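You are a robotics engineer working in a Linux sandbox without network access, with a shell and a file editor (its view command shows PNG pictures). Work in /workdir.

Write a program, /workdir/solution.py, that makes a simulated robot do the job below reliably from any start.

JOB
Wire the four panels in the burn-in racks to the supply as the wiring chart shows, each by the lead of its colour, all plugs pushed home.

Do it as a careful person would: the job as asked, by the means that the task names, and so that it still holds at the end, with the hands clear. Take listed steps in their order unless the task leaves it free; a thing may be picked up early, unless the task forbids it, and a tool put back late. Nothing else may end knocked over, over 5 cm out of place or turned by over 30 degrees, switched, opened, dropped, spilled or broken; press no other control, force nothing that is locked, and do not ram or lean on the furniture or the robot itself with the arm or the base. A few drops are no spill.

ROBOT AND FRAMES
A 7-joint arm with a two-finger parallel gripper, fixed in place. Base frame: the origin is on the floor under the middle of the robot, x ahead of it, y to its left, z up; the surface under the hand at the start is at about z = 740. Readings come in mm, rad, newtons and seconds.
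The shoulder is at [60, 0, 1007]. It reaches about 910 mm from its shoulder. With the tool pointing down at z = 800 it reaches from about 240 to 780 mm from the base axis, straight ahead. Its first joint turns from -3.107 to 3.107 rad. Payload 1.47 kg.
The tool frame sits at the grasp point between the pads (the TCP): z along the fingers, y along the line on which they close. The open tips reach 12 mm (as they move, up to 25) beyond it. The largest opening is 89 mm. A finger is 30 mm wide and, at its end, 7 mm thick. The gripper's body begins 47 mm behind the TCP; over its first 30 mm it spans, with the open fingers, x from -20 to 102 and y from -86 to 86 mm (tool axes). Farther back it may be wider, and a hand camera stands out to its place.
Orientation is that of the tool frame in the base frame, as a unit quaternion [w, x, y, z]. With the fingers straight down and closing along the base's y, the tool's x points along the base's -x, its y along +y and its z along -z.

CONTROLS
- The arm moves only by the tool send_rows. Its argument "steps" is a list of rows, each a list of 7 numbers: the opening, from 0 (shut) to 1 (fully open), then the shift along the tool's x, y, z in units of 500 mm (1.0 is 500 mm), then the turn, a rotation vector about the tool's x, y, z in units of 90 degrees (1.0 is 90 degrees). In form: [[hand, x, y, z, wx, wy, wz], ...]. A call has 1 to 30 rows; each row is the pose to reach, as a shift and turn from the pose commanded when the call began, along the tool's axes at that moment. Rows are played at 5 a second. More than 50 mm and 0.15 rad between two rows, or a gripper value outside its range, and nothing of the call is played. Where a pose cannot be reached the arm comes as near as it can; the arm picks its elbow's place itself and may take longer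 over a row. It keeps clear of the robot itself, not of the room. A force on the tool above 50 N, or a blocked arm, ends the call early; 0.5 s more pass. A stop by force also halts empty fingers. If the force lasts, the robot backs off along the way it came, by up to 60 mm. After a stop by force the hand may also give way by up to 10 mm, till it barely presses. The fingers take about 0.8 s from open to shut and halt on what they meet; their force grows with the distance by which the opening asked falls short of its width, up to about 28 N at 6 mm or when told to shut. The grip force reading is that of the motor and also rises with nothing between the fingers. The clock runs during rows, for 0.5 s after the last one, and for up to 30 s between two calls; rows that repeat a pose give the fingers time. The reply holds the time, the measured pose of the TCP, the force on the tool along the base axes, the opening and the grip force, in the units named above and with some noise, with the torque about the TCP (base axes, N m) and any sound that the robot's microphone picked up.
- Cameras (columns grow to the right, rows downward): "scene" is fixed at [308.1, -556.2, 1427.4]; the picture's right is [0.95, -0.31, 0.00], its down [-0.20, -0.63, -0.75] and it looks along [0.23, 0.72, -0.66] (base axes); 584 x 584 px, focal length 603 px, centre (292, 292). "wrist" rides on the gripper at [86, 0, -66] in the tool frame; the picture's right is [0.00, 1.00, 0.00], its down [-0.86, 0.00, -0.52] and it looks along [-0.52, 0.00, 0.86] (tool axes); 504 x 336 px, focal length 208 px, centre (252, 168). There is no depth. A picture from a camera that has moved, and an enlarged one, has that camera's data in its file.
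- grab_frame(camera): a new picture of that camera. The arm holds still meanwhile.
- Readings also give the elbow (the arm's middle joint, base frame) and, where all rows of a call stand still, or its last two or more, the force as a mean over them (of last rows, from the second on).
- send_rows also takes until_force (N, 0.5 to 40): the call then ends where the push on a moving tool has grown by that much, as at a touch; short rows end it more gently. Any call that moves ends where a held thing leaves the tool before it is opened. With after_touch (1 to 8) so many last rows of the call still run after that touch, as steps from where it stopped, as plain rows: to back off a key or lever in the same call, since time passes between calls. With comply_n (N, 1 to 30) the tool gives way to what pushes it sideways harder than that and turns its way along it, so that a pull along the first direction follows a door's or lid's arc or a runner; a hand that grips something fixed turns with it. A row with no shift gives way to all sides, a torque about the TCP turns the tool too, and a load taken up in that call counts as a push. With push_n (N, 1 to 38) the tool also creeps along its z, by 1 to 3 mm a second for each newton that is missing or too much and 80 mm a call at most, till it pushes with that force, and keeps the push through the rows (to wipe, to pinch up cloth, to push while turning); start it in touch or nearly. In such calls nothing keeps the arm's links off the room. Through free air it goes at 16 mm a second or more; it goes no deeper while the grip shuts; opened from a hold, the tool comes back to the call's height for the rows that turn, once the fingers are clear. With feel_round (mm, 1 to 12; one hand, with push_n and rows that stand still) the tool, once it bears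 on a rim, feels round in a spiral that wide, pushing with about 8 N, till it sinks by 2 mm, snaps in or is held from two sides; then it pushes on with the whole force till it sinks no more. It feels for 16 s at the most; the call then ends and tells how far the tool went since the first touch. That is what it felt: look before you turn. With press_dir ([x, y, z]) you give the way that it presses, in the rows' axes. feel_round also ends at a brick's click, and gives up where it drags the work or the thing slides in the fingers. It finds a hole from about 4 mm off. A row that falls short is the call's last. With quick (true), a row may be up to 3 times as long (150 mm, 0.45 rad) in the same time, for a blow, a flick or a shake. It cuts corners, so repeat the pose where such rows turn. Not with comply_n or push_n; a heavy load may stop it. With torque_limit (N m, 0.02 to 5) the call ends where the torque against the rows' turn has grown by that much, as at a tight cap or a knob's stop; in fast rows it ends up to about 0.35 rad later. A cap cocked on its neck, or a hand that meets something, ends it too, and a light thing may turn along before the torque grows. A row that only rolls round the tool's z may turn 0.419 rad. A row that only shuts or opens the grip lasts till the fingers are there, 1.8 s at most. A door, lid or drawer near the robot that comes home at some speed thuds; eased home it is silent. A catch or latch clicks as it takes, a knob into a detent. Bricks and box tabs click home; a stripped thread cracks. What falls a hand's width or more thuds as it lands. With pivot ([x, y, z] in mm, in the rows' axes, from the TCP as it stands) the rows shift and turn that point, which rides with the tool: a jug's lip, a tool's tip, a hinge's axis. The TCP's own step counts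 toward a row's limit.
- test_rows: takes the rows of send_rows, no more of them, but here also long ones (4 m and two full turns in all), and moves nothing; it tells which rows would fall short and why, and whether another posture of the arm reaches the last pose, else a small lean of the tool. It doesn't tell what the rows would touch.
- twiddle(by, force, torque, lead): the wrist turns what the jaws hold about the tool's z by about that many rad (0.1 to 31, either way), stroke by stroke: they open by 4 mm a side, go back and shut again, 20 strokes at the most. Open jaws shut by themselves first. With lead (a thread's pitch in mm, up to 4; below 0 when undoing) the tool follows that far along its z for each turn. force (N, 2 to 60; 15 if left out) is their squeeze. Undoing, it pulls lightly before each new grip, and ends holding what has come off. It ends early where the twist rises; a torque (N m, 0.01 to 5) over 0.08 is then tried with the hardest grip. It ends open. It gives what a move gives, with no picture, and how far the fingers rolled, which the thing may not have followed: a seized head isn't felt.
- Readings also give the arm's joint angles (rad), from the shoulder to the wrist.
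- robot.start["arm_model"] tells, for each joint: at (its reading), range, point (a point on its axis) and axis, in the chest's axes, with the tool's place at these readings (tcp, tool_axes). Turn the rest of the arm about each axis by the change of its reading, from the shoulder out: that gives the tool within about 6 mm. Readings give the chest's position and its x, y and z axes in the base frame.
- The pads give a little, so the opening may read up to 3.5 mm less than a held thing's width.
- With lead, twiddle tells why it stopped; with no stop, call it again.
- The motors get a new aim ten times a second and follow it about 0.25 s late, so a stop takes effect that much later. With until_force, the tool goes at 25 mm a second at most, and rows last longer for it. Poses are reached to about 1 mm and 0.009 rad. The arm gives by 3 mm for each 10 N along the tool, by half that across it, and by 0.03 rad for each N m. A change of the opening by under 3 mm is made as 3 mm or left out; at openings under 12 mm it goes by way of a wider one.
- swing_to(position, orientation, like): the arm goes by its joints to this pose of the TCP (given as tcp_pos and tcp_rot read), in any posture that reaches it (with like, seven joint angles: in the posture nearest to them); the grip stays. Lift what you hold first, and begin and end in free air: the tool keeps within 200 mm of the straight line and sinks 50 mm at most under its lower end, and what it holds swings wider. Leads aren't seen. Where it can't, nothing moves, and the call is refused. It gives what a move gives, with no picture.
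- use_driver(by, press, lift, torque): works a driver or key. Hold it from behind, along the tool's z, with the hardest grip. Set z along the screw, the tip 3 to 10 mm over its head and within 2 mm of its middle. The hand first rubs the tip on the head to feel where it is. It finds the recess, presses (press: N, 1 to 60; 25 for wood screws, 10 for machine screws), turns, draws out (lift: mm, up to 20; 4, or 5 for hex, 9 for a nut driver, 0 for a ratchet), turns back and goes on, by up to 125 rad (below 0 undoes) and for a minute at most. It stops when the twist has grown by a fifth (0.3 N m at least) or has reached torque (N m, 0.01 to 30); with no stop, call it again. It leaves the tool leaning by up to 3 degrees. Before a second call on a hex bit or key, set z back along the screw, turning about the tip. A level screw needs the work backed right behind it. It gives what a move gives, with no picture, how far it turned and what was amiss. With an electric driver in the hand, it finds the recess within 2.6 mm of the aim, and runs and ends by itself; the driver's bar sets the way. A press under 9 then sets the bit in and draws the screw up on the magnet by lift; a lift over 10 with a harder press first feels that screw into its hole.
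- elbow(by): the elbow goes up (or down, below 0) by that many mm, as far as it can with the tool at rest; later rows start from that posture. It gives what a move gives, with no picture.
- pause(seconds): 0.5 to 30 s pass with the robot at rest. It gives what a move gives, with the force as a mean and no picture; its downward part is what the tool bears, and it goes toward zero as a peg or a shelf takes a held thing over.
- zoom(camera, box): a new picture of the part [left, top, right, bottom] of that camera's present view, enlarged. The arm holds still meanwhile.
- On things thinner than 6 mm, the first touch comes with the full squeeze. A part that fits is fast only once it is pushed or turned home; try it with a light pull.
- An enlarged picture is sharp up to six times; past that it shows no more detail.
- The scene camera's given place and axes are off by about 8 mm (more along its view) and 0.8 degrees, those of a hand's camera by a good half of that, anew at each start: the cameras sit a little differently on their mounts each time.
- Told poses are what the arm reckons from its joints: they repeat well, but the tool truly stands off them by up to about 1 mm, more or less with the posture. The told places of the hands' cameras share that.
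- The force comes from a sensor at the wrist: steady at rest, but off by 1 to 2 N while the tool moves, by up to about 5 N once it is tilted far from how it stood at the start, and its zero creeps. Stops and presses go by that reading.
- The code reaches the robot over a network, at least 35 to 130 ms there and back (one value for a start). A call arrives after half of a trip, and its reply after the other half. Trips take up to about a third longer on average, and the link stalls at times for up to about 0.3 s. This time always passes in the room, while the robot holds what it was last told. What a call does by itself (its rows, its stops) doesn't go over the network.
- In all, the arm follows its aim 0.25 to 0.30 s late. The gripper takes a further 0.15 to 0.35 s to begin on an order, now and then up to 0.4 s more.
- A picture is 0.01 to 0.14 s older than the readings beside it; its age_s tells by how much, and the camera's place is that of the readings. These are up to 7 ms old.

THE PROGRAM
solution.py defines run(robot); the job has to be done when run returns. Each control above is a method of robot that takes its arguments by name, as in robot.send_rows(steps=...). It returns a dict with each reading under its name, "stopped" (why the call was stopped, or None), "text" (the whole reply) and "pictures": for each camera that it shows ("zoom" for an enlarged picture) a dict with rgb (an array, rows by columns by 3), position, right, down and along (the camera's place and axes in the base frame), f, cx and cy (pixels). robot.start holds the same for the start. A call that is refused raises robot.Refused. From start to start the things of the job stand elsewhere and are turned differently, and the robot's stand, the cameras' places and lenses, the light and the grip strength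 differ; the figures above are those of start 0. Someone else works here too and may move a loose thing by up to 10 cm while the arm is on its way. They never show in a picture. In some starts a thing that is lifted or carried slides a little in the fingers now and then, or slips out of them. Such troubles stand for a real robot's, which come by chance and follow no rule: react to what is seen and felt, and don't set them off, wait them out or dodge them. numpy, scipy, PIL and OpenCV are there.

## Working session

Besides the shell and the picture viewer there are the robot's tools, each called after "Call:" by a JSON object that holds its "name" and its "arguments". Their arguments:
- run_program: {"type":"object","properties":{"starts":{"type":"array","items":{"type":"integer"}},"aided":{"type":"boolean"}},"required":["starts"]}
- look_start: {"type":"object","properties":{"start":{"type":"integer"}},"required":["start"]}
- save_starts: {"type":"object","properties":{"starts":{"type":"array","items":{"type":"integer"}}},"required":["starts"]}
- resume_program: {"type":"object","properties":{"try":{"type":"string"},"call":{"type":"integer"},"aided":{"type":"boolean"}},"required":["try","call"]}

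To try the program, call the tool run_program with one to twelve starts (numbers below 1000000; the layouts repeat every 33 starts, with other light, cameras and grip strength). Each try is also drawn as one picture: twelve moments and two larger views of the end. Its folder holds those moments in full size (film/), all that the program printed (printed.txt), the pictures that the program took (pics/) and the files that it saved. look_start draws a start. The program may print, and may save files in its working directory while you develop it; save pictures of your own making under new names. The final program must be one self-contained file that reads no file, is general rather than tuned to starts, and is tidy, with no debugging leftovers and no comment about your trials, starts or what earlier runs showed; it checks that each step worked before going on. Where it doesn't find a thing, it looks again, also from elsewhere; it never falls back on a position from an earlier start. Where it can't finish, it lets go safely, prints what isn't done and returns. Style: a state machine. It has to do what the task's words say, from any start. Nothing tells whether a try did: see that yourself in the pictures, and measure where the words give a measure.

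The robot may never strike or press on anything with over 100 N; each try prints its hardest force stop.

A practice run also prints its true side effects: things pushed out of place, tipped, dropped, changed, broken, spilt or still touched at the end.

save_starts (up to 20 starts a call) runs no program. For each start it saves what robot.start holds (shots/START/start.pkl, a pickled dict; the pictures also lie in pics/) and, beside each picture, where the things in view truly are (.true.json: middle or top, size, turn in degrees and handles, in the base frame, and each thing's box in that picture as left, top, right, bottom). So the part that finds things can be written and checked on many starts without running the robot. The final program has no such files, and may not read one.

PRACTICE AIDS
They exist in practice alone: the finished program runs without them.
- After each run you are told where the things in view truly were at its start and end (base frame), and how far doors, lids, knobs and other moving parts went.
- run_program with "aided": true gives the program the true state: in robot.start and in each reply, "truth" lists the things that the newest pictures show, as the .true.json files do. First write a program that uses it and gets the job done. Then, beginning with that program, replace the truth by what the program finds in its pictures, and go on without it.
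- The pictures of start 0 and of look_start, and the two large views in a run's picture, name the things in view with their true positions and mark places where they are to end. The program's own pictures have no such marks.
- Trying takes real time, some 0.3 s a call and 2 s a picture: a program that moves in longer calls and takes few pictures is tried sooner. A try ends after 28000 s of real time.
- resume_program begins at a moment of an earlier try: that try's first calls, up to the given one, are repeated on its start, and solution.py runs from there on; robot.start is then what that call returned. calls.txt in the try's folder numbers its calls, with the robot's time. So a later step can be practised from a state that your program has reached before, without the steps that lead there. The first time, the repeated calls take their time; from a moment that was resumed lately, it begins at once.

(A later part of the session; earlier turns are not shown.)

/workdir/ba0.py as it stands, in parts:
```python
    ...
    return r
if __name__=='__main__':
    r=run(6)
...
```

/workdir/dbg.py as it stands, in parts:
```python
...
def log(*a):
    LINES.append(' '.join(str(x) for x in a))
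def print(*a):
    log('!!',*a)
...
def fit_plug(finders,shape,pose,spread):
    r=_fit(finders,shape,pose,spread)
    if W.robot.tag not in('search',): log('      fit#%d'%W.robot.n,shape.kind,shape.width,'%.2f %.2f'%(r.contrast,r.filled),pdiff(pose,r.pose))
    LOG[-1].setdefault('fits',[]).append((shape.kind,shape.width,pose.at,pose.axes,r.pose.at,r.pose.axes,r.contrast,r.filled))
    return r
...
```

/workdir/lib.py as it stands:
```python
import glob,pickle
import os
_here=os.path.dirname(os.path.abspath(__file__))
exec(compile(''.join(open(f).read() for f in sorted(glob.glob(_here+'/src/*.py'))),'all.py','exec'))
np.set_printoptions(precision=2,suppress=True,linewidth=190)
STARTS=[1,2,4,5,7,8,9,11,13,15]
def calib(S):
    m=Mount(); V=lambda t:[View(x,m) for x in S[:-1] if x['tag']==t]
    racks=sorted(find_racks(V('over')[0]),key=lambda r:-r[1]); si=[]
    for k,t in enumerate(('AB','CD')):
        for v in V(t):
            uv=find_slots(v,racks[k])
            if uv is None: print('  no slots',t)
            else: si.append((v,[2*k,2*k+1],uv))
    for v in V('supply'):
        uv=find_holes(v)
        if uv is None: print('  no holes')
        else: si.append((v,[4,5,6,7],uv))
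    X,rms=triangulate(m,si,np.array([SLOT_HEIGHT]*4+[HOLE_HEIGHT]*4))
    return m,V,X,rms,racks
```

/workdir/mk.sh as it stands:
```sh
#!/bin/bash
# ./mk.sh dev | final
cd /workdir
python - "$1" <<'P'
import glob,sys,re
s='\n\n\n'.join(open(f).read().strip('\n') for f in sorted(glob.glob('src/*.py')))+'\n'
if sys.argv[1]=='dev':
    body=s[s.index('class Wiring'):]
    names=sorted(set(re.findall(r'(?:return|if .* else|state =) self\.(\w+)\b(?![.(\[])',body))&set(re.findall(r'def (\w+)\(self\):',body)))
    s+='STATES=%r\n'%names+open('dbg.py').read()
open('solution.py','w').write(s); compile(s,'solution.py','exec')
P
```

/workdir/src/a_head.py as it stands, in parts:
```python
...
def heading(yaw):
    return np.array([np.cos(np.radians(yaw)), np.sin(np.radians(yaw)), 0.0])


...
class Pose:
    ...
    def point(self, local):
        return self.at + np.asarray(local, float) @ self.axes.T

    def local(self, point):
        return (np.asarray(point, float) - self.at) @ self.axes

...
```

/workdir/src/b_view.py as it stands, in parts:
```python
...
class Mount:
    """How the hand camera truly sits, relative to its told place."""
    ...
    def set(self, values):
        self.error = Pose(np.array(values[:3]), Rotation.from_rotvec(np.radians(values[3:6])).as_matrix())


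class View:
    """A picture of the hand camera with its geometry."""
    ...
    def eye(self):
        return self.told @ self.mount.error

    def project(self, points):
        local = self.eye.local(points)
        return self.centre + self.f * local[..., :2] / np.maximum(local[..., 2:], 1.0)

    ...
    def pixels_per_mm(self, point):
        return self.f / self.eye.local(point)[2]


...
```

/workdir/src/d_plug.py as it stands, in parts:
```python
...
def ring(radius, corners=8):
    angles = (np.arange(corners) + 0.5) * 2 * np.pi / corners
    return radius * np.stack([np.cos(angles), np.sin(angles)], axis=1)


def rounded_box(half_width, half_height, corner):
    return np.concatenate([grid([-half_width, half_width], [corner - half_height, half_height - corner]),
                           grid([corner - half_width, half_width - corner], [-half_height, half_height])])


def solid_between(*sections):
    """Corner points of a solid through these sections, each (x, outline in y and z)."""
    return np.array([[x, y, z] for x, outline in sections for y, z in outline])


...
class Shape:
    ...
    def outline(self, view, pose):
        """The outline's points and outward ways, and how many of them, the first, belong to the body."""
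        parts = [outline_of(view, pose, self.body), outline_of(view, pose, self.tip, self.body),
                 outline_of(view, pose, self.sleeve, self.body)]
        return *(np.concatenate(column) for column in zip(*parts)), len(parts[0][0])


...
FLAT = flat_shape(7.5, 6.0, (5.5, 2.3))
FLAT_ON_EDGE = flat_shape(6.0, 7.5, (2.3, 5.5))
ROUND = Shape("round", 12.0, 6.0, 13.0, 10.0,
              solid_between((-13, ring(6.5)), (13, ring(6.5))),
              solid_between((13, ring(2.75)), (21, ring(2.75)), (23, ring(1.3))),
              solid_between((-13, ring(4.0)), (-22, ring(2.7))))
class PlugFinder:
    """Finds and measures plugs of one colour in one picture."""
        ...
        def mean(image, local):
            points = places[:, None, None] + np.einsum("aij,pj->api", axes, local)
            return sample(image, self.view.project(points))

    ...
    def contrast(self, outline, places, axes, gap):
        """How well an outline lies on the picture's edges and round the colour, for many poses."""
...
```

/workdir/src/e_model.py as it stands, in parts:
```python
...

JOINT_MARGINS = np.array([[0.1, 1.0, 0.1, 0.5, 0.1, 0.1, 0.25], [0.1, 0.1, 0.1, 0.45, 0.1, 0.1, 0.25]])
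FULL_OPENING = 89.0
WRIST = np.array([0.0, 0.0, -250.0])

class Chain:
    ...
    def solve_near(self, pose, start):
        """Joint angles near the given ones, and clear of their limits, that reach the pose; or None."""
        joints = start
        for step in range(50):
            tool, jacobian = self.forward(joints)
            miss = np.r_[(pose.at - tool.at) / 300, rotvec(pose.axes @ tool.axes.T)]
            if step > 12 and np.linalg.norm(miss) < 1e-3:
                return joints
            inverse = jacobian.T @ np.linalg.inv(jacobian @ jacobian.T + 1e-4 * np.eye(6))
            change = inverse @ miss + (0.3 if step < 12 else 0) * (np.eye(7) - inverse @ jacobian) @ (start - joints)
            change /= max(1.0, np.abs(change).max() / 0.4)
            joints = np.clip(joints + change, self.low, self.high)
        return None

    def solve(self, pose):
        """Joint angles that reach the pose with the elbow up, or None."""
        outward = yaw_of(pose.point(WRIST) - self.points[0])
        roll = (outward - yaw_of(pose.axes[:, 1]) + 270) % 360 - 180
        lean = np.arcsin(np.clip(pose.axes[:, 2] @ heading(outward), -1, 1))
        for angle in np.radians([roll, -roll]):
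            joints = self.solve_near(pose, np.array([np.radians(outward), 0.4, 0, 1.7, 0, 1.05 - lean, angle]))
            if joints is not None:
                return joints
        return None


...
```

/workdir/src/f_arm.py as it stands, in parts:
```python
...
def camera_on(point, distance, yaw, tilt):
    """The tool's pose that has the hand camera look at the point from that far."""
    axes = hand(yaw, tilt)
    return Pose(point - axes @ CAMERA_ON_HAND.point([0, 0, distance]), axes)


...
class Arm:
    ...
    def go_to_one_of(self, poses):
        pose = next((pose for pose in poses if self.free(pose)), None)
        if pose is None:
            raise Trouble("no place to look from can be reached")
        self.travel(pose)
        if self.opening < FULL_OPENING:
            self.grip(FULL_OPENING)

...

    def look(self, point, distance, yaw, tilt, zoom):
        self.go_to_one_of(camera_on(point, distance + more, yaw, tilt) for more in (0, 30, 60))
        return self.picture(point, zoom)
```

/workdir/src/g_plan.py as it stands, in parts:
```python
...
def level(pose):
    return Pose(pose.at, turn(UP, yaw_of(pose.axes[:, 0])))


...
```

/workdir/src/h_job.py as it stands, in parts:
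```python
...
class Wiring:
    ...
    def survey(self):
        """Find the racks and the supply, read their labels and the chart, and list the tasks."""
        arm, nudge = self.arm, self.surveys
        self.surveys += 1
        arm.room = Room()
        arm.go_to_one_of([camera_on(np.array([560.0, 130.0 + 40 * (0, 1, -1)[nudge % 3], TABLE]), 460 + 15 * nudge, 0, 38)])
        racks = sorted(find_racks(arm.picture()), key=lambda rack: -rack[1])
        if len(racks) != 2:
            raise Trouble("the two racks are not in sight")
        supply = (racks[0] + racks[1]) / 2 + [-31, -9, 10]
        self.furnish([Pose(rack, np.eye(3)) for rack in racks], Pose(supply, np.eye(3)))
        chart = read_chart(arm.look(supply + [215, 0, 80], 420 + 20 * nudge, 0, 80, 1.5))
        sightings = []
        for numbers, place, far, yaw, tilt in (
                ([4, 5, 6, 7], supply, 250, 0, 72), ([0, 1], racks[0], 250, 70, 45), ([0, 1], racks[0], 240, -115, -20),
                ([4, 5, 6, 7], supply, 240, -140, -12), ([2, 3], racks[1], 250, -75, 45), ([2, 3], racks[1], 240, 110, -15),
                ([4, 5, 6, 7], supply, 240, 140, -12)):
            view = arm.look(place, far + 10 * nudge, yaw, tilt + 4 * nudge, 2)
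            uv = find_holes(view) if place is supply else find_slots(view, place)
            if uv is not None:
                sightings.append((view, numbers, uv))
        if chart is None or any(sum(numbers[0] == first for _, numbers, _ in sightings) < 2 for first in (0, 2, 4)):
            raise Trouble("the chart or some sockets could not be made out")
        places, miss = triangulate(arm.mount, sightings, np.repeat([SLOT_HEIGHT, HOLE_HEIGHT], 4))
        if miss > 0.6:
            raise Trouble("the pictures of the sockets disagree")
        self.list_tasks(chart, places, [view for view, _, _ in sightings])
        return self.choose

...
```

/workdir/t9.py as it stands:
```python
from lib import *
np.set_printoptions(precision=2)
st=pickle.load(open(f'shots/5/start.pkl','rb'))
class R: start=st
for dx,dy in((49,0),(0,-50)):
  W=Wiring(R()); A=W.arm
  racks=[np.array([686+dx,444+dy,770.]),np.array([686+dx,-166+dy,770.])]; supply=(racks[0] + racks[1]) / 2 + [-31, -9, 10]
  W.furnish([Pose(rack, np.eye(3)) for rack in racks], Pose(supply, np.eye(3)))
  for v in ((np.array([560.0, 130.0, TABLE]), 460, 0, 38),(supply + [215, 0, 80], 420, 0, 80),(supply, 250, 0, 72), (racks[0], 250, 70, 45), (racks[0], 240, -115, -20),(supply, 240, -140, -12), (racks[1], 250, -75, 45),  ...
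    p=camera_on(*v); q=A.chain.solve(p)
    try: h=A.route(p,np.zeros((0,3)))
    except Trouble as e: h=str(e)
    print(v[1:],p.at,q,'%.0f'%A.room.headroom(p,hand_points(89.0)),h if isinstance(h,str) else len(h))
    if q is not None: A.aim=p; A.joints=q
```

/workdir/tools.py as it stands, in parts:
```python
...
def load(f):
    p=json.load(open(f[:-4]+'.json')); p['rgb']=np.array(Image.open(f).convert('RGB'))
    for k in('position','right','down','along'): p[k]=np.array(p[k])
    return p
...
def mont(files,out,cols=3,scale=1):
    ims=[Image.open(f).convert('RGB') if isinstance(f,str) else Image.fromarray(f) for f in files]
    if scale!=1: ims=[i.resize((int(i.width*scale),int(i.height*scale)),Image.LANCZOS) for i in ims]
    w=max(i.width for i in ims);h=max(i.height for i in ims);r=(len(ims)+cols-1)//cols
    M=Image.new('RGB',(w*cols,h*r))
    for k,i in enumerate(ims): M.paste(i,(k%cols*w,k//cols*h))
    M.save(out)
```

```bash
cd /workdir; python - <<'E'
s=open('src/e_model.py').read()
s=s.replace('''            change = inverse @ miss + (0.3 if step < 12 else 0) * (np.eye(7) - inverse @ jacobian) @ (start - joints)
''','''            pull = POSTURE_PULL * (start - joints) * (step < 15)
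            change = inverse @ miss + pull - inverse @ jacobian @ pull
''').replace("step > 12","step > 15")
s=s.replace("FULL_OPENING = 89.0\n","POSTURE_PULL = np.array([0.1, 0.0, 1.2, 0.0, 0.05, 0.0, 0.0])\nFULL_OPENING = 89.0\n")
s=s.replace("1.05 - lean, angle","1.05 - lean ** 3, angle")
open('src/e_model.py','w').write(s)
s=open('src/h_job.py').read()
s=s.replace("([4, 5, 6, 7], supply, 250, 0, 72)","([4, 5, 6, 7], supply, 210, 0, 52)")
s=s.replace("            view = arm.look(place, far + 10 * nudge, yaw, tilt + 4 * nudge, 2)\n","            view = arm.look(place, far + 10 * nudge, yaw, tilt, 2, short=90 if yaw == 0 else 8 * nudge)\n")
open('src/h_job.py','w').write(s)
s=open('src/f_arm.py').read()
s=s.replace('''    def look(self, point, distance, yaw, tilt, zoom):
        self.go_to_one_of(camera_on(point, distance + more, yaw, tilt) for more in (0, 30, 60))''','''    def look(self, point, distance, yaw, tilt, zoom, short=0.0):
        """A picture of the point, with the camera aimed that far short of it."""
        self.go_to_one_of(camera_on(point - short * heading(yaw), distance + more, yaw, tilt + lean)
                          for lean in (0, -10, 10) for more in (0, 30, 60))''')
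open('src/f_arm.py','w').write(s)
s=open('t9.py').read()
s=s.replace("(supply, 250, 0, 72)","(supply-[90,0,0], 210, 0, 52)")
open('t9.py','w').write(s)
E
python t9.py
```

```text
(460, 0, 38) [ 477.85  130.   1091.75] [ 0.35 -0.58  0.02  2.47 -0.36  0.66  0.59] 309 3
(420, 0, 80) [ 652.71  130.   1040.12] [ 0.41  0.29  0.    2.35  0.51 -0.94 -0.24] 155 2
(210, 0, 52) [538.25 130.   867.82] [ 0.54  0.26  0.    2.66  0.67 -0.72 -0.18] 87 1
(250, 70, 45) [709.67 374.4  905.23] [ 0.38  0.73  0.06  1.4   0.93  0.64 -1.47] 54 2
(240, -115, -20) [699.72 368.35 888.01] [0.46 0.83 0.01 1.14 0.26 0.91 2.34] 62 4
(240, -140, -12) [653.26  87.42 908.48] [0.11 0.36 0.   1.79 0.16 0.82 2.46] 60 2
(250, -75, 45) [715.83 -94.45 905.23] [ 0.09  0.63 -0.02  1.5  -0.91  1.05  1.87] 41 1
(240, 110, -15) [710.08 -97.52 894.83] [-0.07  0.62 -0.01  1.42 -0.28  1.01 -1.86] 48 4
(240, 140, -12) [653.26 172.58 908.48] [ 0.34  0.47 -0.01  1.62 -0.22  0.96 -1.99] 60 2
(460, 0, 38) [ 477.85  130.   1091.75] [ 0.35 -0.58  0.02  2.47 -0.36  0.66  0.59] 281 3
(420, 0, 80) [ 603.71   80.   1040.12] [ 0.3   0.14  0.    2.59  0.36 -1.   -0.15] 155 2
(210, 0, 52) [489.25  80.   867.82] [ 0.21 -0.12 -0.02  2.63 -2.62  0.3   2.76] 87 5
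(250, 70, 45) [660.67 324.4  905.23] [ 0.29  0.52  0.11  1.72  1.04  0.59 -1.65] 54 6
(240, -115, -20) [650.72 318.35 888.01] [0.43 0.57 0.01 1.57 0.32 0.75 2.24] 62 4
(240, -140, -12) [604.26  37.42 908.48] [0.03 0.2  0.   2.02 0.19 0.77 2.35] 60 2
(250, -75, 45) [ 666.83 -144.45  905.23] [-0.01  0.47 -0.02  1.76 -0.99  0.93  1.91] 41 1
(240, 110, -15) [ 661.08 -147.52  894.83] [-0.17  0.47 -0.01  1.66 -0.29  0.89 -1.93] 48 4
(240, 140, -12) [604.26 122.58 908.48] [ 0.28  0.27 -0.    1.91 -0.23  0.85 -2.02] 60 2
```

```bash
cd /workdir; sed -i 's/\[0.1, 0.1, 0.1, 0.45, 0.1, 0.1, 0.25\]/[0.1, 0.1, 0.1, 0.35, 0.1, 0.1, 0.25]/' src/e_model.py; sed -i 's/supply, 210, 0, 52/supply, 230, 0, 48/' src/h_job.py; sed -i 's/210, 0, 52/230, 0, 48/' t9.py; python t9.py | grep "230, 0"; ./mk.sh dev
```

```text
(230, 0, 48) [538.76 130.   892.03] [ 0.57  0.13  0.01  2.6   0.92 -0.54 -0.43] 110 1
(230, 0, 48) [489.76  80.   892.03] [ 2.15  0.65 -1.68  2.61  2.29  0.2  -1.55] 110 2
```

Call:
{"name": "run_program", "arguments": {"starts": [5], "aided": true}}

```text
start 5: the program ran to its end; ended at 711 s after 540 calls; force stops 0; side effects: none; picture: runs/016_start5/film.png
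truly, at the start (base frame, mm): red test lead middle [560.0, 0.0, 742.0]; flat red plug middle [601.0, -254.0, 746.0], turned -89.0 degrees; round red plug middle [496.0, 252.0, 746.0], turned 11.0 degrees; yellow test lead middle [506.0, 132.0, 742.0]; flat yellow plug middle [467.0, 389.0, 746.0], turned -116.0 degrees; round yellow plug middle [551.0, -125.0, 746.0], turned 6.0 degrees; blue test lead middle [583.0, 19.0, 744.0]; flat blue plug middle [485.0, -215.0, 746.0], turned 151.0 degrees; round blue plug middle [625.0, 266.0, 746.0], turned 6.0 degrees; white test lead middle [584.0, 189.0, 742.0]; flat white plug middle [558.0, 448.0, 746.0], turned -96.0 degrees; round white plug middle [611.0, -71.0, 746.0], turned 8.0 degrees; terminal block middle [563.0, -518.0, 764.0], turned -90.0 degrees; striped relay middle [615.0, -516.0, 764.0], turned -90.0 degrees; heat sink middle [667.0, -520.0, 775.0], turned -90.0 degrees; pink kitting pad middle [615.0, -568.0, 749.0], turned -90.0 degrees
truly, at the end (base frame, mm): red test lead middle [595.0, -17.0, 752.0]; flat red plug middle [600.0, -252.0, 746.0], turned -162.0 degrees; round red plug middle [692.0, 58.0, 780.0], turned -92.0 degrees; yellow test lead middle [599.0, 272.0, 755.0]; flat yellow plug middle [670.0, 480.0, 775.0], turned 28.0 degrees; round yellow plug middle [692.0, 106.0, 780.0], turned 93.0 degrees; blue test lead middle [651.0, -39.0, 793.0]; flat blue plug middle [735.0, -207.0, 789.0], turned 90.0 degrees; round blue plug middle [692.0, 154.0, 780.0], turned 87.0 degrees; white test lead middle [593.0, 224.0, 742.0]; flat white plug middle [565.0, 455.0, 746.0], turned -66.0 degrees; round white plug middle [611.0, -12.0, 746.0], turned 172.0 degrees; terminal block middle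 [563.0, -518.0, 764.0], turned -90.0 degrees; striped relay middle [615.0, -516.0, 764.0], turned -90.0 degrees; pink kitting pad middle [615.0, -568.0, 749.0], turned -90.0 degrees
done 5 fails [0, 8, 0, 0, 1, 8, 0, 8] calls 536 clock 710.9 cpu 26
```

```bash
cd /workdir; cat runs/016_start5/log.txt | cut -c1-200 | head -130
```

```text
#0 survey 
!! chart: A yellow 3, B white 1, C red 4, D blue 2
   mount [ 0.2 -0.8  4.6] [array([704.6, 105.7, 780.3]), array([735.2, 485.4, 775.3])]
#30 search yellow lead to channel 3
#39 locate yellow lead to channel 3
      fit#44 round 12.0 0.43 1.00 [ 2.   1.6 -0.9] [-1.1 -0.3 -0.9]
      fit#44 flat 15.0 0.24 0.59 [ 1.5  1.2 -0.6] [-19.3   2.1  -1.3]
      fit#44 flat 12.0 0.30 0.80 [ 2.1  1.4 -0.4] [ 1.7 -2.5 -1.9]
   at [ 550.5 -124.7  745.1] yaw -85 ([551.0, -125.0, 746.0], 6.0) tilt 0 crowded False
#44 grasp 
      fit#48 round 12.0 0.37 0.90 [-1.1  0.   0. ] [ 0.  -0.  -0.5]
      fit#52 round 12.0 0.47 0.86 [-6.3 -0.5 -6.8] [0.  6.2 0.1]
   width 11.6
#52 carry 
      fit#55 round 12.0 0.46 0.88 [-7.7 -0.1 -7.1] [-0.   6.  -0.1]
#55 insert 
      #58 heard snap stopped in row 3: it sank and bears again, or is held from two sides; the commanded pose is now the measured one [-1.2, 0.1, 0.2]
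   end [ 1.5  0.3 -1.5] [-0.1  1.3 -0.1] q [0.2 0.8 0.  1.4 0.  1.  0.2]
#58 release 
#60 search white lead to channel 1
#77 locate white lead to channel 1
      fit#83 round 12.0 0.45 0.62 [2.3 1.7 0.4] [14.8  0.   0.3]
      fit#83 flat 15.0 0.29 0.27 [ 2.1 -0.3  3.2] [ 0.9  4.5 -3.6]
      fit#83 flat 12.0 0.35 0.46 [ 2.2  1.4 -1.5] [-0.4  0.2  0.1]
   at [610.7 -70.7 746.4] yaw -84 ([611.0, -71.0, 746.0], 16.0) tilt 0 crowded True
#83 grasp 
      fit#87 round 12.0 0.27 0.20 [ 0.9 -0.8 -0. ] [0.  0.  0.7]
   width 24.0
!! grasp: the plug has moved
#87 recover 
#89 locate red lead to channel 4
      fit#96 round 12.0 0.37 0.99 [-1.3 -1.  -1.5] [3.3 1.  4.3]
      fit#96 flat 15.0 0.23 0.52 [-1.2 -2.5  0.3] [ 3.8 -0.2 -1.2]
      fit#96 flat 12.0 0.29 0.77 [-1.1 -1.4 -1.5] [-5.7 -1.3  2.9]
   at [496.3 251.6 744.5] yaw 100 ([497.0, 252.0, 746.0], 19.0) tilt 0 crowded False
#96 grasp 
      fit#100 round 12.0 0.34 0.90 [-0.9  0.2 -0. ] [ 0.  -0.  -0.4]
      fit#104 round 12.0 0.49 0.71 [-6.7  0.6 -6.4] [-0.   6.4 -0.1]
   width 11.6
#104 carry 
      fit#107 round 12.0 0.48 0.73 [-6.8  0.1 -6.3] [-0.   5.7  0.3]
#107 insert 
      #110 heard snap stopped in row 3: it sank and bears again, or is held from two sides; the commanded pose is now the measured one [-2.4, 0.3, -0.7]
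   end [ 1.4  0.4 -2.2] [-0.3  0.6 -0.4] q [ 0.1  0.7 -0.   1.5 -0.   0.9  0.1]
#110 release 
#112 locate white lead to channel 1
      fit#118 round 12.0 0.45 0.59 [ 2.4  1.8 -0.2] [-3.1  0.2 -3. ]
      fit#118 flat 15.0 0.29 0.23 [ 2.3  0.2 -0.6] [ 1.8  0.8 -1.4]
      fit#118 flat 12.0 0.37 0.43 [ 2.4  1.9 -1.2] [ 0.4  0.1 -3.1]
   at [611.  -71.  745.8] yaw -87 ([612.0, -71.0, 746.0], 143.0) tilt 0 crowded False
!! locate: what lies there is not the plug
#118 recover 
#120 locate blue lead to channel 2
      fit#130 round 12.0 0.37 0.99 [ 3.3 -0.8 -1.4] [-0.8  2.3 -8.4]
      fit#130 flat 15.0 0.19 0.59 [ 3.6  0.9 -2.9] [-0.1  2.3 -5.6]
      fit#130 flat 12.0 0.31 0.77 [ 3.  -1.2 -1. ] [-5.   0.1 -9.9]
   at [630.2 276.2 744.6] yaw 76 ([631.0, 276.0, 746.0], 164.0) tilt 0 crowded False
#130 grasp 
      fit#134 round 12.0 0.31 0.90 [-1.2  0.2 -0. ] [-0.  -0.  -0.4]
      fit#138 round 12.0 0.41 0.77 [-5.6  0.3 -6.1] [-0.   4.3 -0. ]
   width 12.1
#138 carry 
      fit#140 round 12.0 0.39 0.66 [-4.  -0.1 -3.5] [-0.   1.4  0.4]
#140 insert 
      #143 heard snap stopped in row 3: it sank and bears again, or is held from two sides; the commanded pose is now the measured one [-2.0, 0.1, -0.6]
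   end [ 1.   0.4 -2.2] [-0.1  1.1 -0.1] q [ 0.2  0.8 -0.   1.4 -0.   0.9  0.2]
#143 release 
#145 search white lead to channel 1
#164 locate white lead to channel 1
      fit#170 round 12.0 0.47 0.61 [-1.7  1.2  0.6] [16.4 -0.1 -2.7]
      fit#170 flat 15.0 0.25 0.45 [-2.1  2.5 -0.5] [-4.3  2.4  2.6]
      fit#170 flat 12.0 0.36 0.48 [-2.1  0.8 -1.2] [-0.6  0.3 -3.4]
   at [611.7 -71.1 746.6] yaw -87 ([612.0, -71.0, 746.0], 157.0) tilt 0 crowded True
#170 grasp 
      fit#174 round 12.0 0.27 0.15 [-0.5 -1.4 -0. ] [-0.  -0.   1.3]
   width 23.6
!! grasp: the plug has moved
#174 recover 
#176 locate white lead to channel 1
      fit#181 round 12.0 0.41 0.64 [-1.8  0.3 -0.3] [9.3 1.9 8.3]
      fit#181 flat 15.0 0.25 0.27 [-1.7 -1.5  0.6] [ 2.4 -1.3  2.5]
      fit#181 flat 12.0 0.35 0.46 [-1.7  0.3 -1.3] [ 0.2 -0.2  8.8]
   at [611.4 -71.  745.7] yaw -88 ([612.0, -71.0, 746.0], 157.0) tilt 0 crowded True
#181 grasp 
      fit#185 round 12.0 0.25 0.19 [0.8 0.2 0. ] [0.  0.  0.3]
   width 24.5
!! grasp: the plug has moved
#185 recover 
#187 locate white lead to channel 1
      fit#192 round 12.0 0.43 0.60 [-1.7 -0.  -0.3] [-2.7  1.8  9.1]
      fit#192 flat 15.0 0.14 0.25 [-2.   0.5 -0.5] [2.9 0.6 6.6]
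      fit#192 flat 12.0 0.35 0.45 [-1.8  0.3 -0.9] [-1.2  0.6  9.2]
   at [611.2 -71.2 745.7] yaw -87 ([612.0, -71.0, 746.0], 157.0) tilt 0 crowded True
#192 grasp 
      fit#196 round 12.0 0.31 0.16 [ 0.3  0.1 -0. ] [-0.  -0.  -0.5]
   width 24.0
!! grasp: the plug has moved
#196 recover 
#198 locate white lead to channel 1
      fit#203 round 12.0 0.40 0.63 [-1.6  0.2  0.8] [10.1  1.1  9. ]
      fit#203 flat 15.0 0.27 0.26 [-1.4 -1.2  1.4] [ 2.3 -1.   4. ]
      fit#203 flat 12.0 0.35 0.46 [-1.4  0.3 -0.1] [ 0.8 -0.3  8.9]
   at [611.6 -71.1 746.8] yaw -87 ([612.0, -71.0, 746.0], 157.0) tilt 0 crowded True
#203 grasp 
      fit#207 round 12.0 0.25 0.19 [ 1.8 -0.8 -0. ] [-0.   0.  -1.2]
   width 23.6
!! grasp: the plug has moved
#207 recover 
#209 locate white lead to channel 1
      fit#214 round 12.0 0.47 0.58 [-1.6  0.7  0.9] [16.7  1.8  9.1]
      fit#214 flat 15.0 0.25 0.25 [-1.7 -1.5  0.9] [ 2.  -0.6  2.6]
      fit#214 flat 12.0 0.34 0.45 [-1.8  0.2 -1.7] [-1.   2.4  8.8]
   at [611.9 -71.2 746.9] yaw -87 ([612.0, -71.0, 746.0], 157.0) tilt 0 crowded True
!! locate: what lies there is not the plug
#214 recover 
#216 search white lead to channel 1
#235 locate white lead to channel 1
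      fit#241 round 12.0 0.42 0.64 [-1.5  1.1  0.5] [ 7.2  0.3 -2.6]
      fit#241 flat 15.0 0.27 0.53 [-1.   2.9 -2.4] [ 4.2 -6.7  1.7]
      fit#241 flat 12.0 0.35 0.48 [-1.5  1.1  0.1] [-1.3 -1.5 -2.9]
   at [611.6 -71.3 746.5] yaw -87 ([612.0, -71.0, 746.0], 157.0) tilt 0 crowded True
#241 grasp 
      fit#245 round 12.0 0.26 0.20 [ 1.3 -0.4  0. ] [ 0.  -0.   1.4]
   width 23.6
!! grasp: the plug has moved
#245 recover 
#247 locate yellow lead to panel A
      fit#254 round 12.0 0.33 1.00 [-1.2 -4.4  1. ] [-7.3 -3.6 -5.3]
      fit#254 flat 15.0 0.46 1.00 [-1.2 -3.5 -1. ] [-2.7  5.8 -2.8]
      fit#254 flat 12.0 0.48 1.00 [-1.3 -3.1 -0.9] [14.5 -0.8 -1.3]
```

```bash
cd /workdir; cat > ov.py <<'E'
"""ov.py RUN START n1 n2 ... : crops of the pictures of these calls with the best fit"""
import sys
from lib import *
from tools import mont
def loadlog(run,start): return pickle.load(open(glob.glob(f'runs/{int(run):03d}_start{start}')[0]+'/log.pkl','rb'))
def viewof(p):
    m=Mount(); m.error=Pose(*p['mount']); return View(p,m)
def shape_of(kind,w): return ROUND if kind=='round' else FLAT if w==15 else FLAT_ON_EDGE
def crop(p,fits,size=372,mm=34,raw=False):
    v=viewof(p); im=np.clip(v.rgb*min(2.5,225/np.percentile(v.rgb,99.5)),0,255).astype(np.uint8)
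    if not fits or raw:
        im=cv2.resize(im,(size,size*2//3),interpolation=cv2.INTER_AREA); cv2.putText(im,str(p['n']),(4,16),0,0.5,(0,255,255)); return im
    f=max(fits,key=lambda f:f[6]); sh=shape_of(f[0],f[1]); P=Pose(f[4],f[5]); P0=Pose(f[2],f[3])
    c=v.project(P.at); k=size/(2*mm*v.pixels_per_mm(P.at))
    im=cv2.warpAffine(im,np.array([[k,0,size/2-k*c[0]],[0,k,size/2-k*c[1]]]),(size,size),flags=cv2.INTER_CUBIC)
    for Q,col in ((P0,(0,255,255)),(P,(255,0,255))):
        for q in v.project(Q.point(sh.outline(v,Q)[0])): cv2.circle(im,tuple(int(round(a)) for a in (q-c)*k+size/2),1,col,-1)
    cv2.putText(im,'%d %s%d %.2f %.2f'%(p['n'],f[0],f[1],f[6],f[7]),(4,16),0,0.5,(0,255,255)); return im
if __name__=='__main__':
    L=loadlog(sys.argv[1],sys.argv[2]); ims=[]
    for a in sys.argv[3:]:
        n=int(a.rstrip('r')); i=max(k for k,p in enumerate(L) if p['n']<=n); p=L[i]
        fits=p.get('fits') or (L[i+1].get('fits') if p['tag']=='locate' and i+1<len(L) and L[i+1]['tag']=='locate' else None)
        ims.append(crop(p,fits,raw=a.endswith('r')))
    mont(ims,'v/a.png',min(4,len(ims)))
E
python ov.py 16 5 43 44 48 52 55 82 83 87 253 254 104 140
```

```text
(no output)
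```

View /workdir/v/a.png

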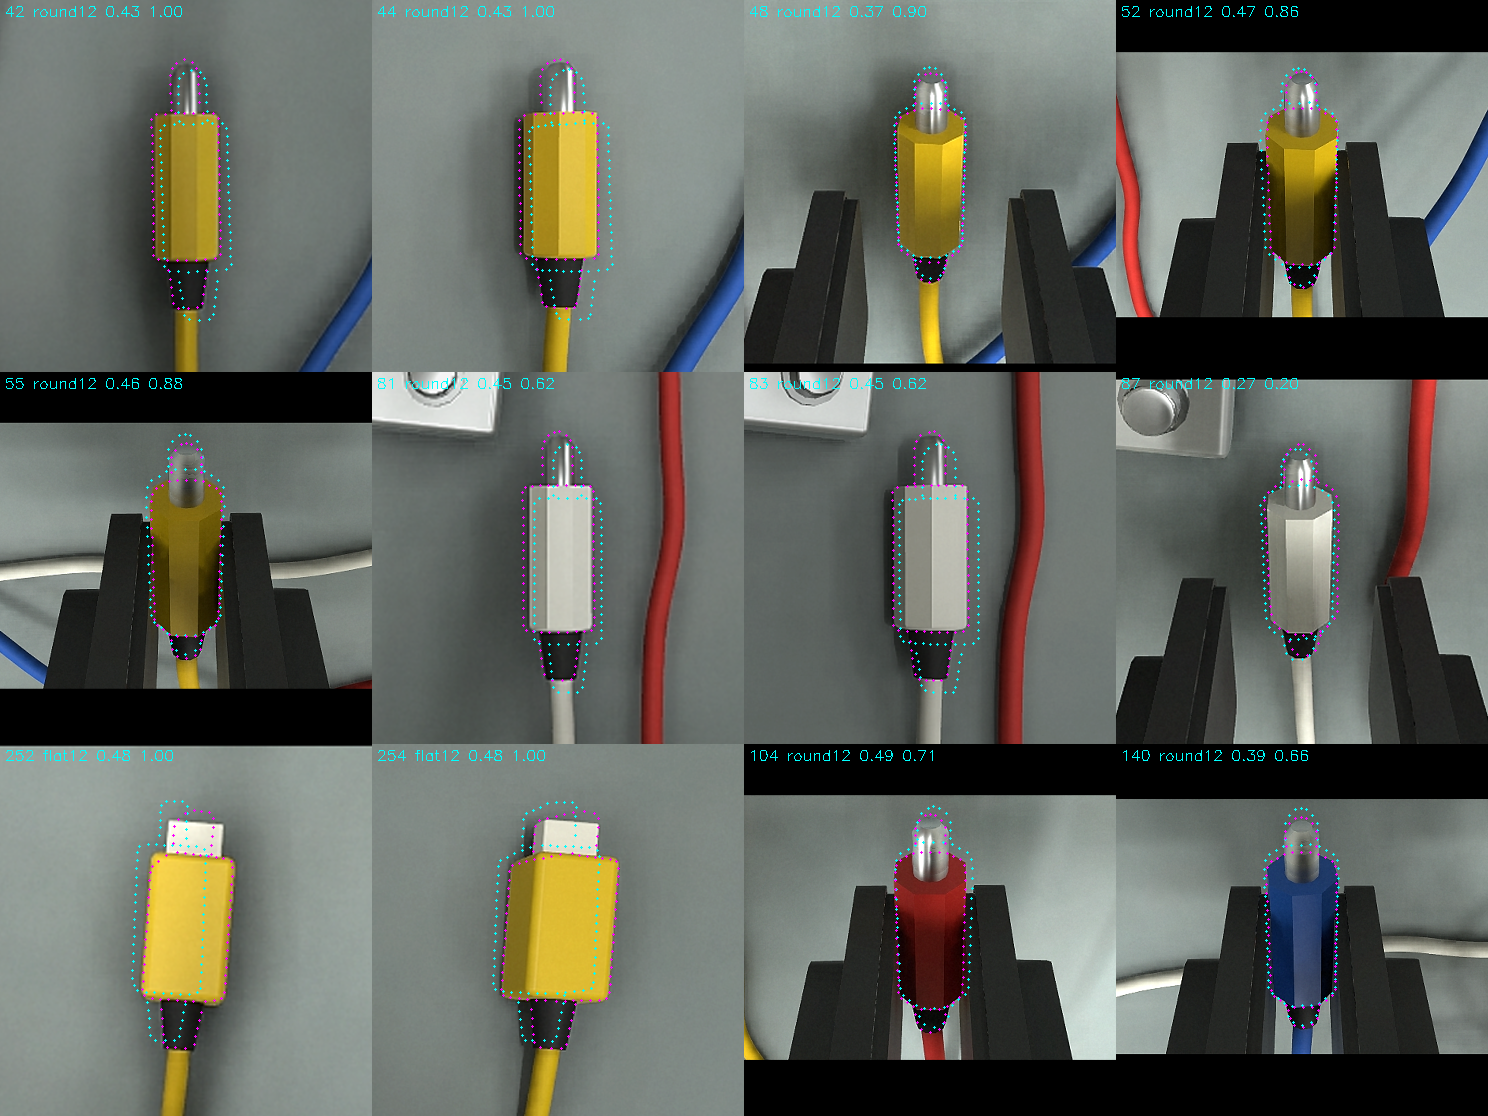

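```bash
cd /workdir; sed -n 131,400p runs/016_start5/log.txt | grep -v "fit#" | cut -c1-220 | head -60; cat > t10.py <<'E'
from ov import *
from scipy.optimize import minimize
L=loadlog(16,5); byn={p['n']:i for i,p in enumerate(L)}
def rshape(x):
    r,h,rb,lb,r1,r2,ls,rt=x
    return Shape('round',12,6,h,lb,solid_between((-h,ring(r)),(h,ring(r))),solid_between((h,ring(rb)),(h+lb-2,ring(rb)),(h+lb,ring(rt))),solid_between((-h,ring(r1)),(-h-ls,ring(r2))))
def fshape(x):
    w,t,h,c,bw,bt,lb,r1,r2,ls=x
    end, side = rounded_box(w-c, t-c, c*0.5), rounded_box(w, t, c)
    return Shape('flat',15,6,h,lb,solid_between((-h,end),(c-h,side),(h-c,side),(h,end)),solid_between((h,rounded_box(bw,bt,0.2)),(h+lb,rounded_box(bw,bt,0.2))),solid_between((-h,ring(r1)),(-h-ls,ring(r2))))
def sets(kind):
    out=[];seen=set()
    for i,p in enumerate(L):
        if p['tag']=='locate' and p.get('fits') and len(p['fits'])==3:
            col=p['task'].split()[0]; k='round' if 'channel' in p['task'] else 'flat'
            if k!=kind or col in seen: continue
            seen.add(col); f=max(p['fits'],key=lambda f:f[6]); P=level(Pose(f[4],f[5])); P.at[2]=746
            vs=[L[i-1],p]+([L[i+1]] if L[i+1]['tag']=='grasp' else [])
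            out.append(([PlugFinder(viewof(q),col) for q in vs],P))
    return out
for kind,mk,x in (('round',rshape,np.array([6,13,2.75,10,4,2.7,9,1.3])),('flat',fshape,np.array([7.5,6,13,0.7,5.3,2.3,7,4,2.7,9]))):
    D=sets(kind)
    for it in range(3):
        sh=mk(x); R=[[fit_plug([f],sh,P,[1,1,0,10 if kind=='round' else 0,0,2]) for f in F] for F,P in D]
        def sc(x):
            s=mk(x); return np.mean([f.contrast(s.outline(f.view,r.pose),r.pose.at[None],r.pose.axes[None],0.25)[0][0] for (F,P),rr in zip(D,R) for f,r in zip(F,rr)])
        for j in range(len(x)):
            ds=np.arange(-0.6,0.61,0.1); x[j]+=ds[np.argmax(ndimage.gaussian_filter1d([sc(x+d*np.eye(len(x))[j]) for d in ds],0.8))]
        print(kind,x,round(sc(x),3))
    print([[np.round(P.local(r.pose.at)[:2],1).tolist() for r in rr] for (F,P),rr in zip(D,R)])
E
python t10.py
```

```text
   at [462.4 414.  746.6] yaw 95 ([463.0, 413.0, 746.0], -69.0) tilt 55 crowded True
#254 grasp 
   width 14.8
!! grasp: the fingers closed to 14.8 mm
#262 recover 
#264 locate blue lead to panel D
   at [ 480.9 -226.9  745.2] yaw -59 ([481.0, -226.0, 746.0], 55.0) tilt 55 crowded False
#272 grasp 
   width 15.1
#283 carry 
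#288 insert 
      #291 heard snap stopped in row 3: it sank and bears again, or is held from two sides; the commanded pose is now the measured one [1.1, 0.5, 0.9]
   end [-0.  -0.4 -1.5] [ 0.1  0.2 -0.5] q [-0.1  1.  -0.   1.1 -0.6  1.  -1.4]
#291 release 
#293 locate yellow lead to panel A
   at [462.1 413.5 744.7] yaw 94 ([463.0, 413.0, 746.0], -77.0) tilt 35 crowded False
#301 grasp 
   width 14.8
#309 carry 
#313 insert 
      #316 heard snap stopped in row 3: it sank and bears again, or is held from two sides; the commanded pose is now the measured one [0.2, 2.6, 1.3]
   end [-0.8  0.1  0.8] [-1.   0.4  0.6] q [0.4 1.5 0.1 0.4 0.9 1.  1.6]
#316 release 
#318 search white lead to panel B
      #319 heard pop  [0.2, 0.6, -0.1]
#327 locate white lead to panel B
   at [558.  448.7 745.5] yaw 95 ([558.0, 448.0, 746.0], -102.0) tilt 55 crowded False
#333 grasp 
   width 15.1
!! grasp: the plug is not seen in the fingers
#343 recover 
#347 locate red lead to panel C
   at [ 600.5 -252.4  745. ] yaw -83 ([600.0, -252.0, 746.0], -161.0) tilt None crowded False
!! locate: no grip
#356 recover 
#358 locate white lead to panel B
   at [558.2 449.3 744.9] yaw 96 ([558.0, 449.0, 746.0], -90.0) tilt 55 crowded False
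#365 grasp 
      #367 REFUSED swing_to it found no way there; nothing moved {'position': [559.2055542318957, 438.79467356949556, 859.6718232085367], 'orientation': [-0.34228497885926623, 0.5953581216338927, 0.6575233267193538, 0.30
   width 26.4
!! grasp: the plug has moved
#371 recover 
#373 locate white lead to panel B
   at [566.7 450.8 745.1] yaw 92 ([567.0, 450.0, 746.0], -75.0) tilt 55 crowded False
#380 grasp 
   width 15.1
!! grasp: the plug is not seen in the fingers
#390 recover 
#394 locate white lead to panel B
   at [566.  451.4 745.2] yaw 93 ([566.0, 451.0, 746.0], -84.0) tilt 55 crowded False
#401 grasp 
   width 15.1
!! grasp: the plug is not seen in the fingers
#411 recover 
#415 locate white lead to panel B
   at [566.1 451.8 744.9] yaw 93 ([566.0, 451.0, 746.0], -88.0) tilt 55 crowded False
#422 grasp 
   width 15.1
!! grasp: the plug is not seen in the fingers
#432 recover 
round [ 6.   12.9   2.15  9.4   4.    2.9   9.    0.7 ] 0.47
round [ 6.   12.9   2.25  8.8   3.9   2.9   9.1   0.7 ] 0.494
round [ 6.   12.9   1.65  8.6   3.9   2.9   9.1   0.8 ] 0.5
[[[-0.2, -0.0], [0.2, 0.3], [0.2, 0.1]], [[0.1, -0.3], [0.1, -0.0], [0.4, -0.4]], [[0.2, -0.0], [0.1, 0.4], [0.4, 0.1]], [[-0.1, -0.1], [-0.0, 0.1], [0.0, 0.2]]]
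flat [ 7.4  5.7 12.8  0.4  5.   2.   6.8  4.2  2.8  9. ] 0.532
flat [ 7.4  5.5 12.8  0.4  5.   1.9  6.8  4.2  2.9  9.1] 0.539
flat [ 7.4  5.5 12.8  0.4  5.1  1.8  6.7  4.1  2.9  9.1] 0.54
[[[0.1, -0.3], [0.3, -0.3], [0.1, -0.4]], [[0.6, 0.4], [0.6, 0.3], [0.4, 0.1]], [[0.5, 0.3], [0.5, 0.1], [0.6, 0.4]], [[0.8, -0.2], [0.8, -0.4]]]
```

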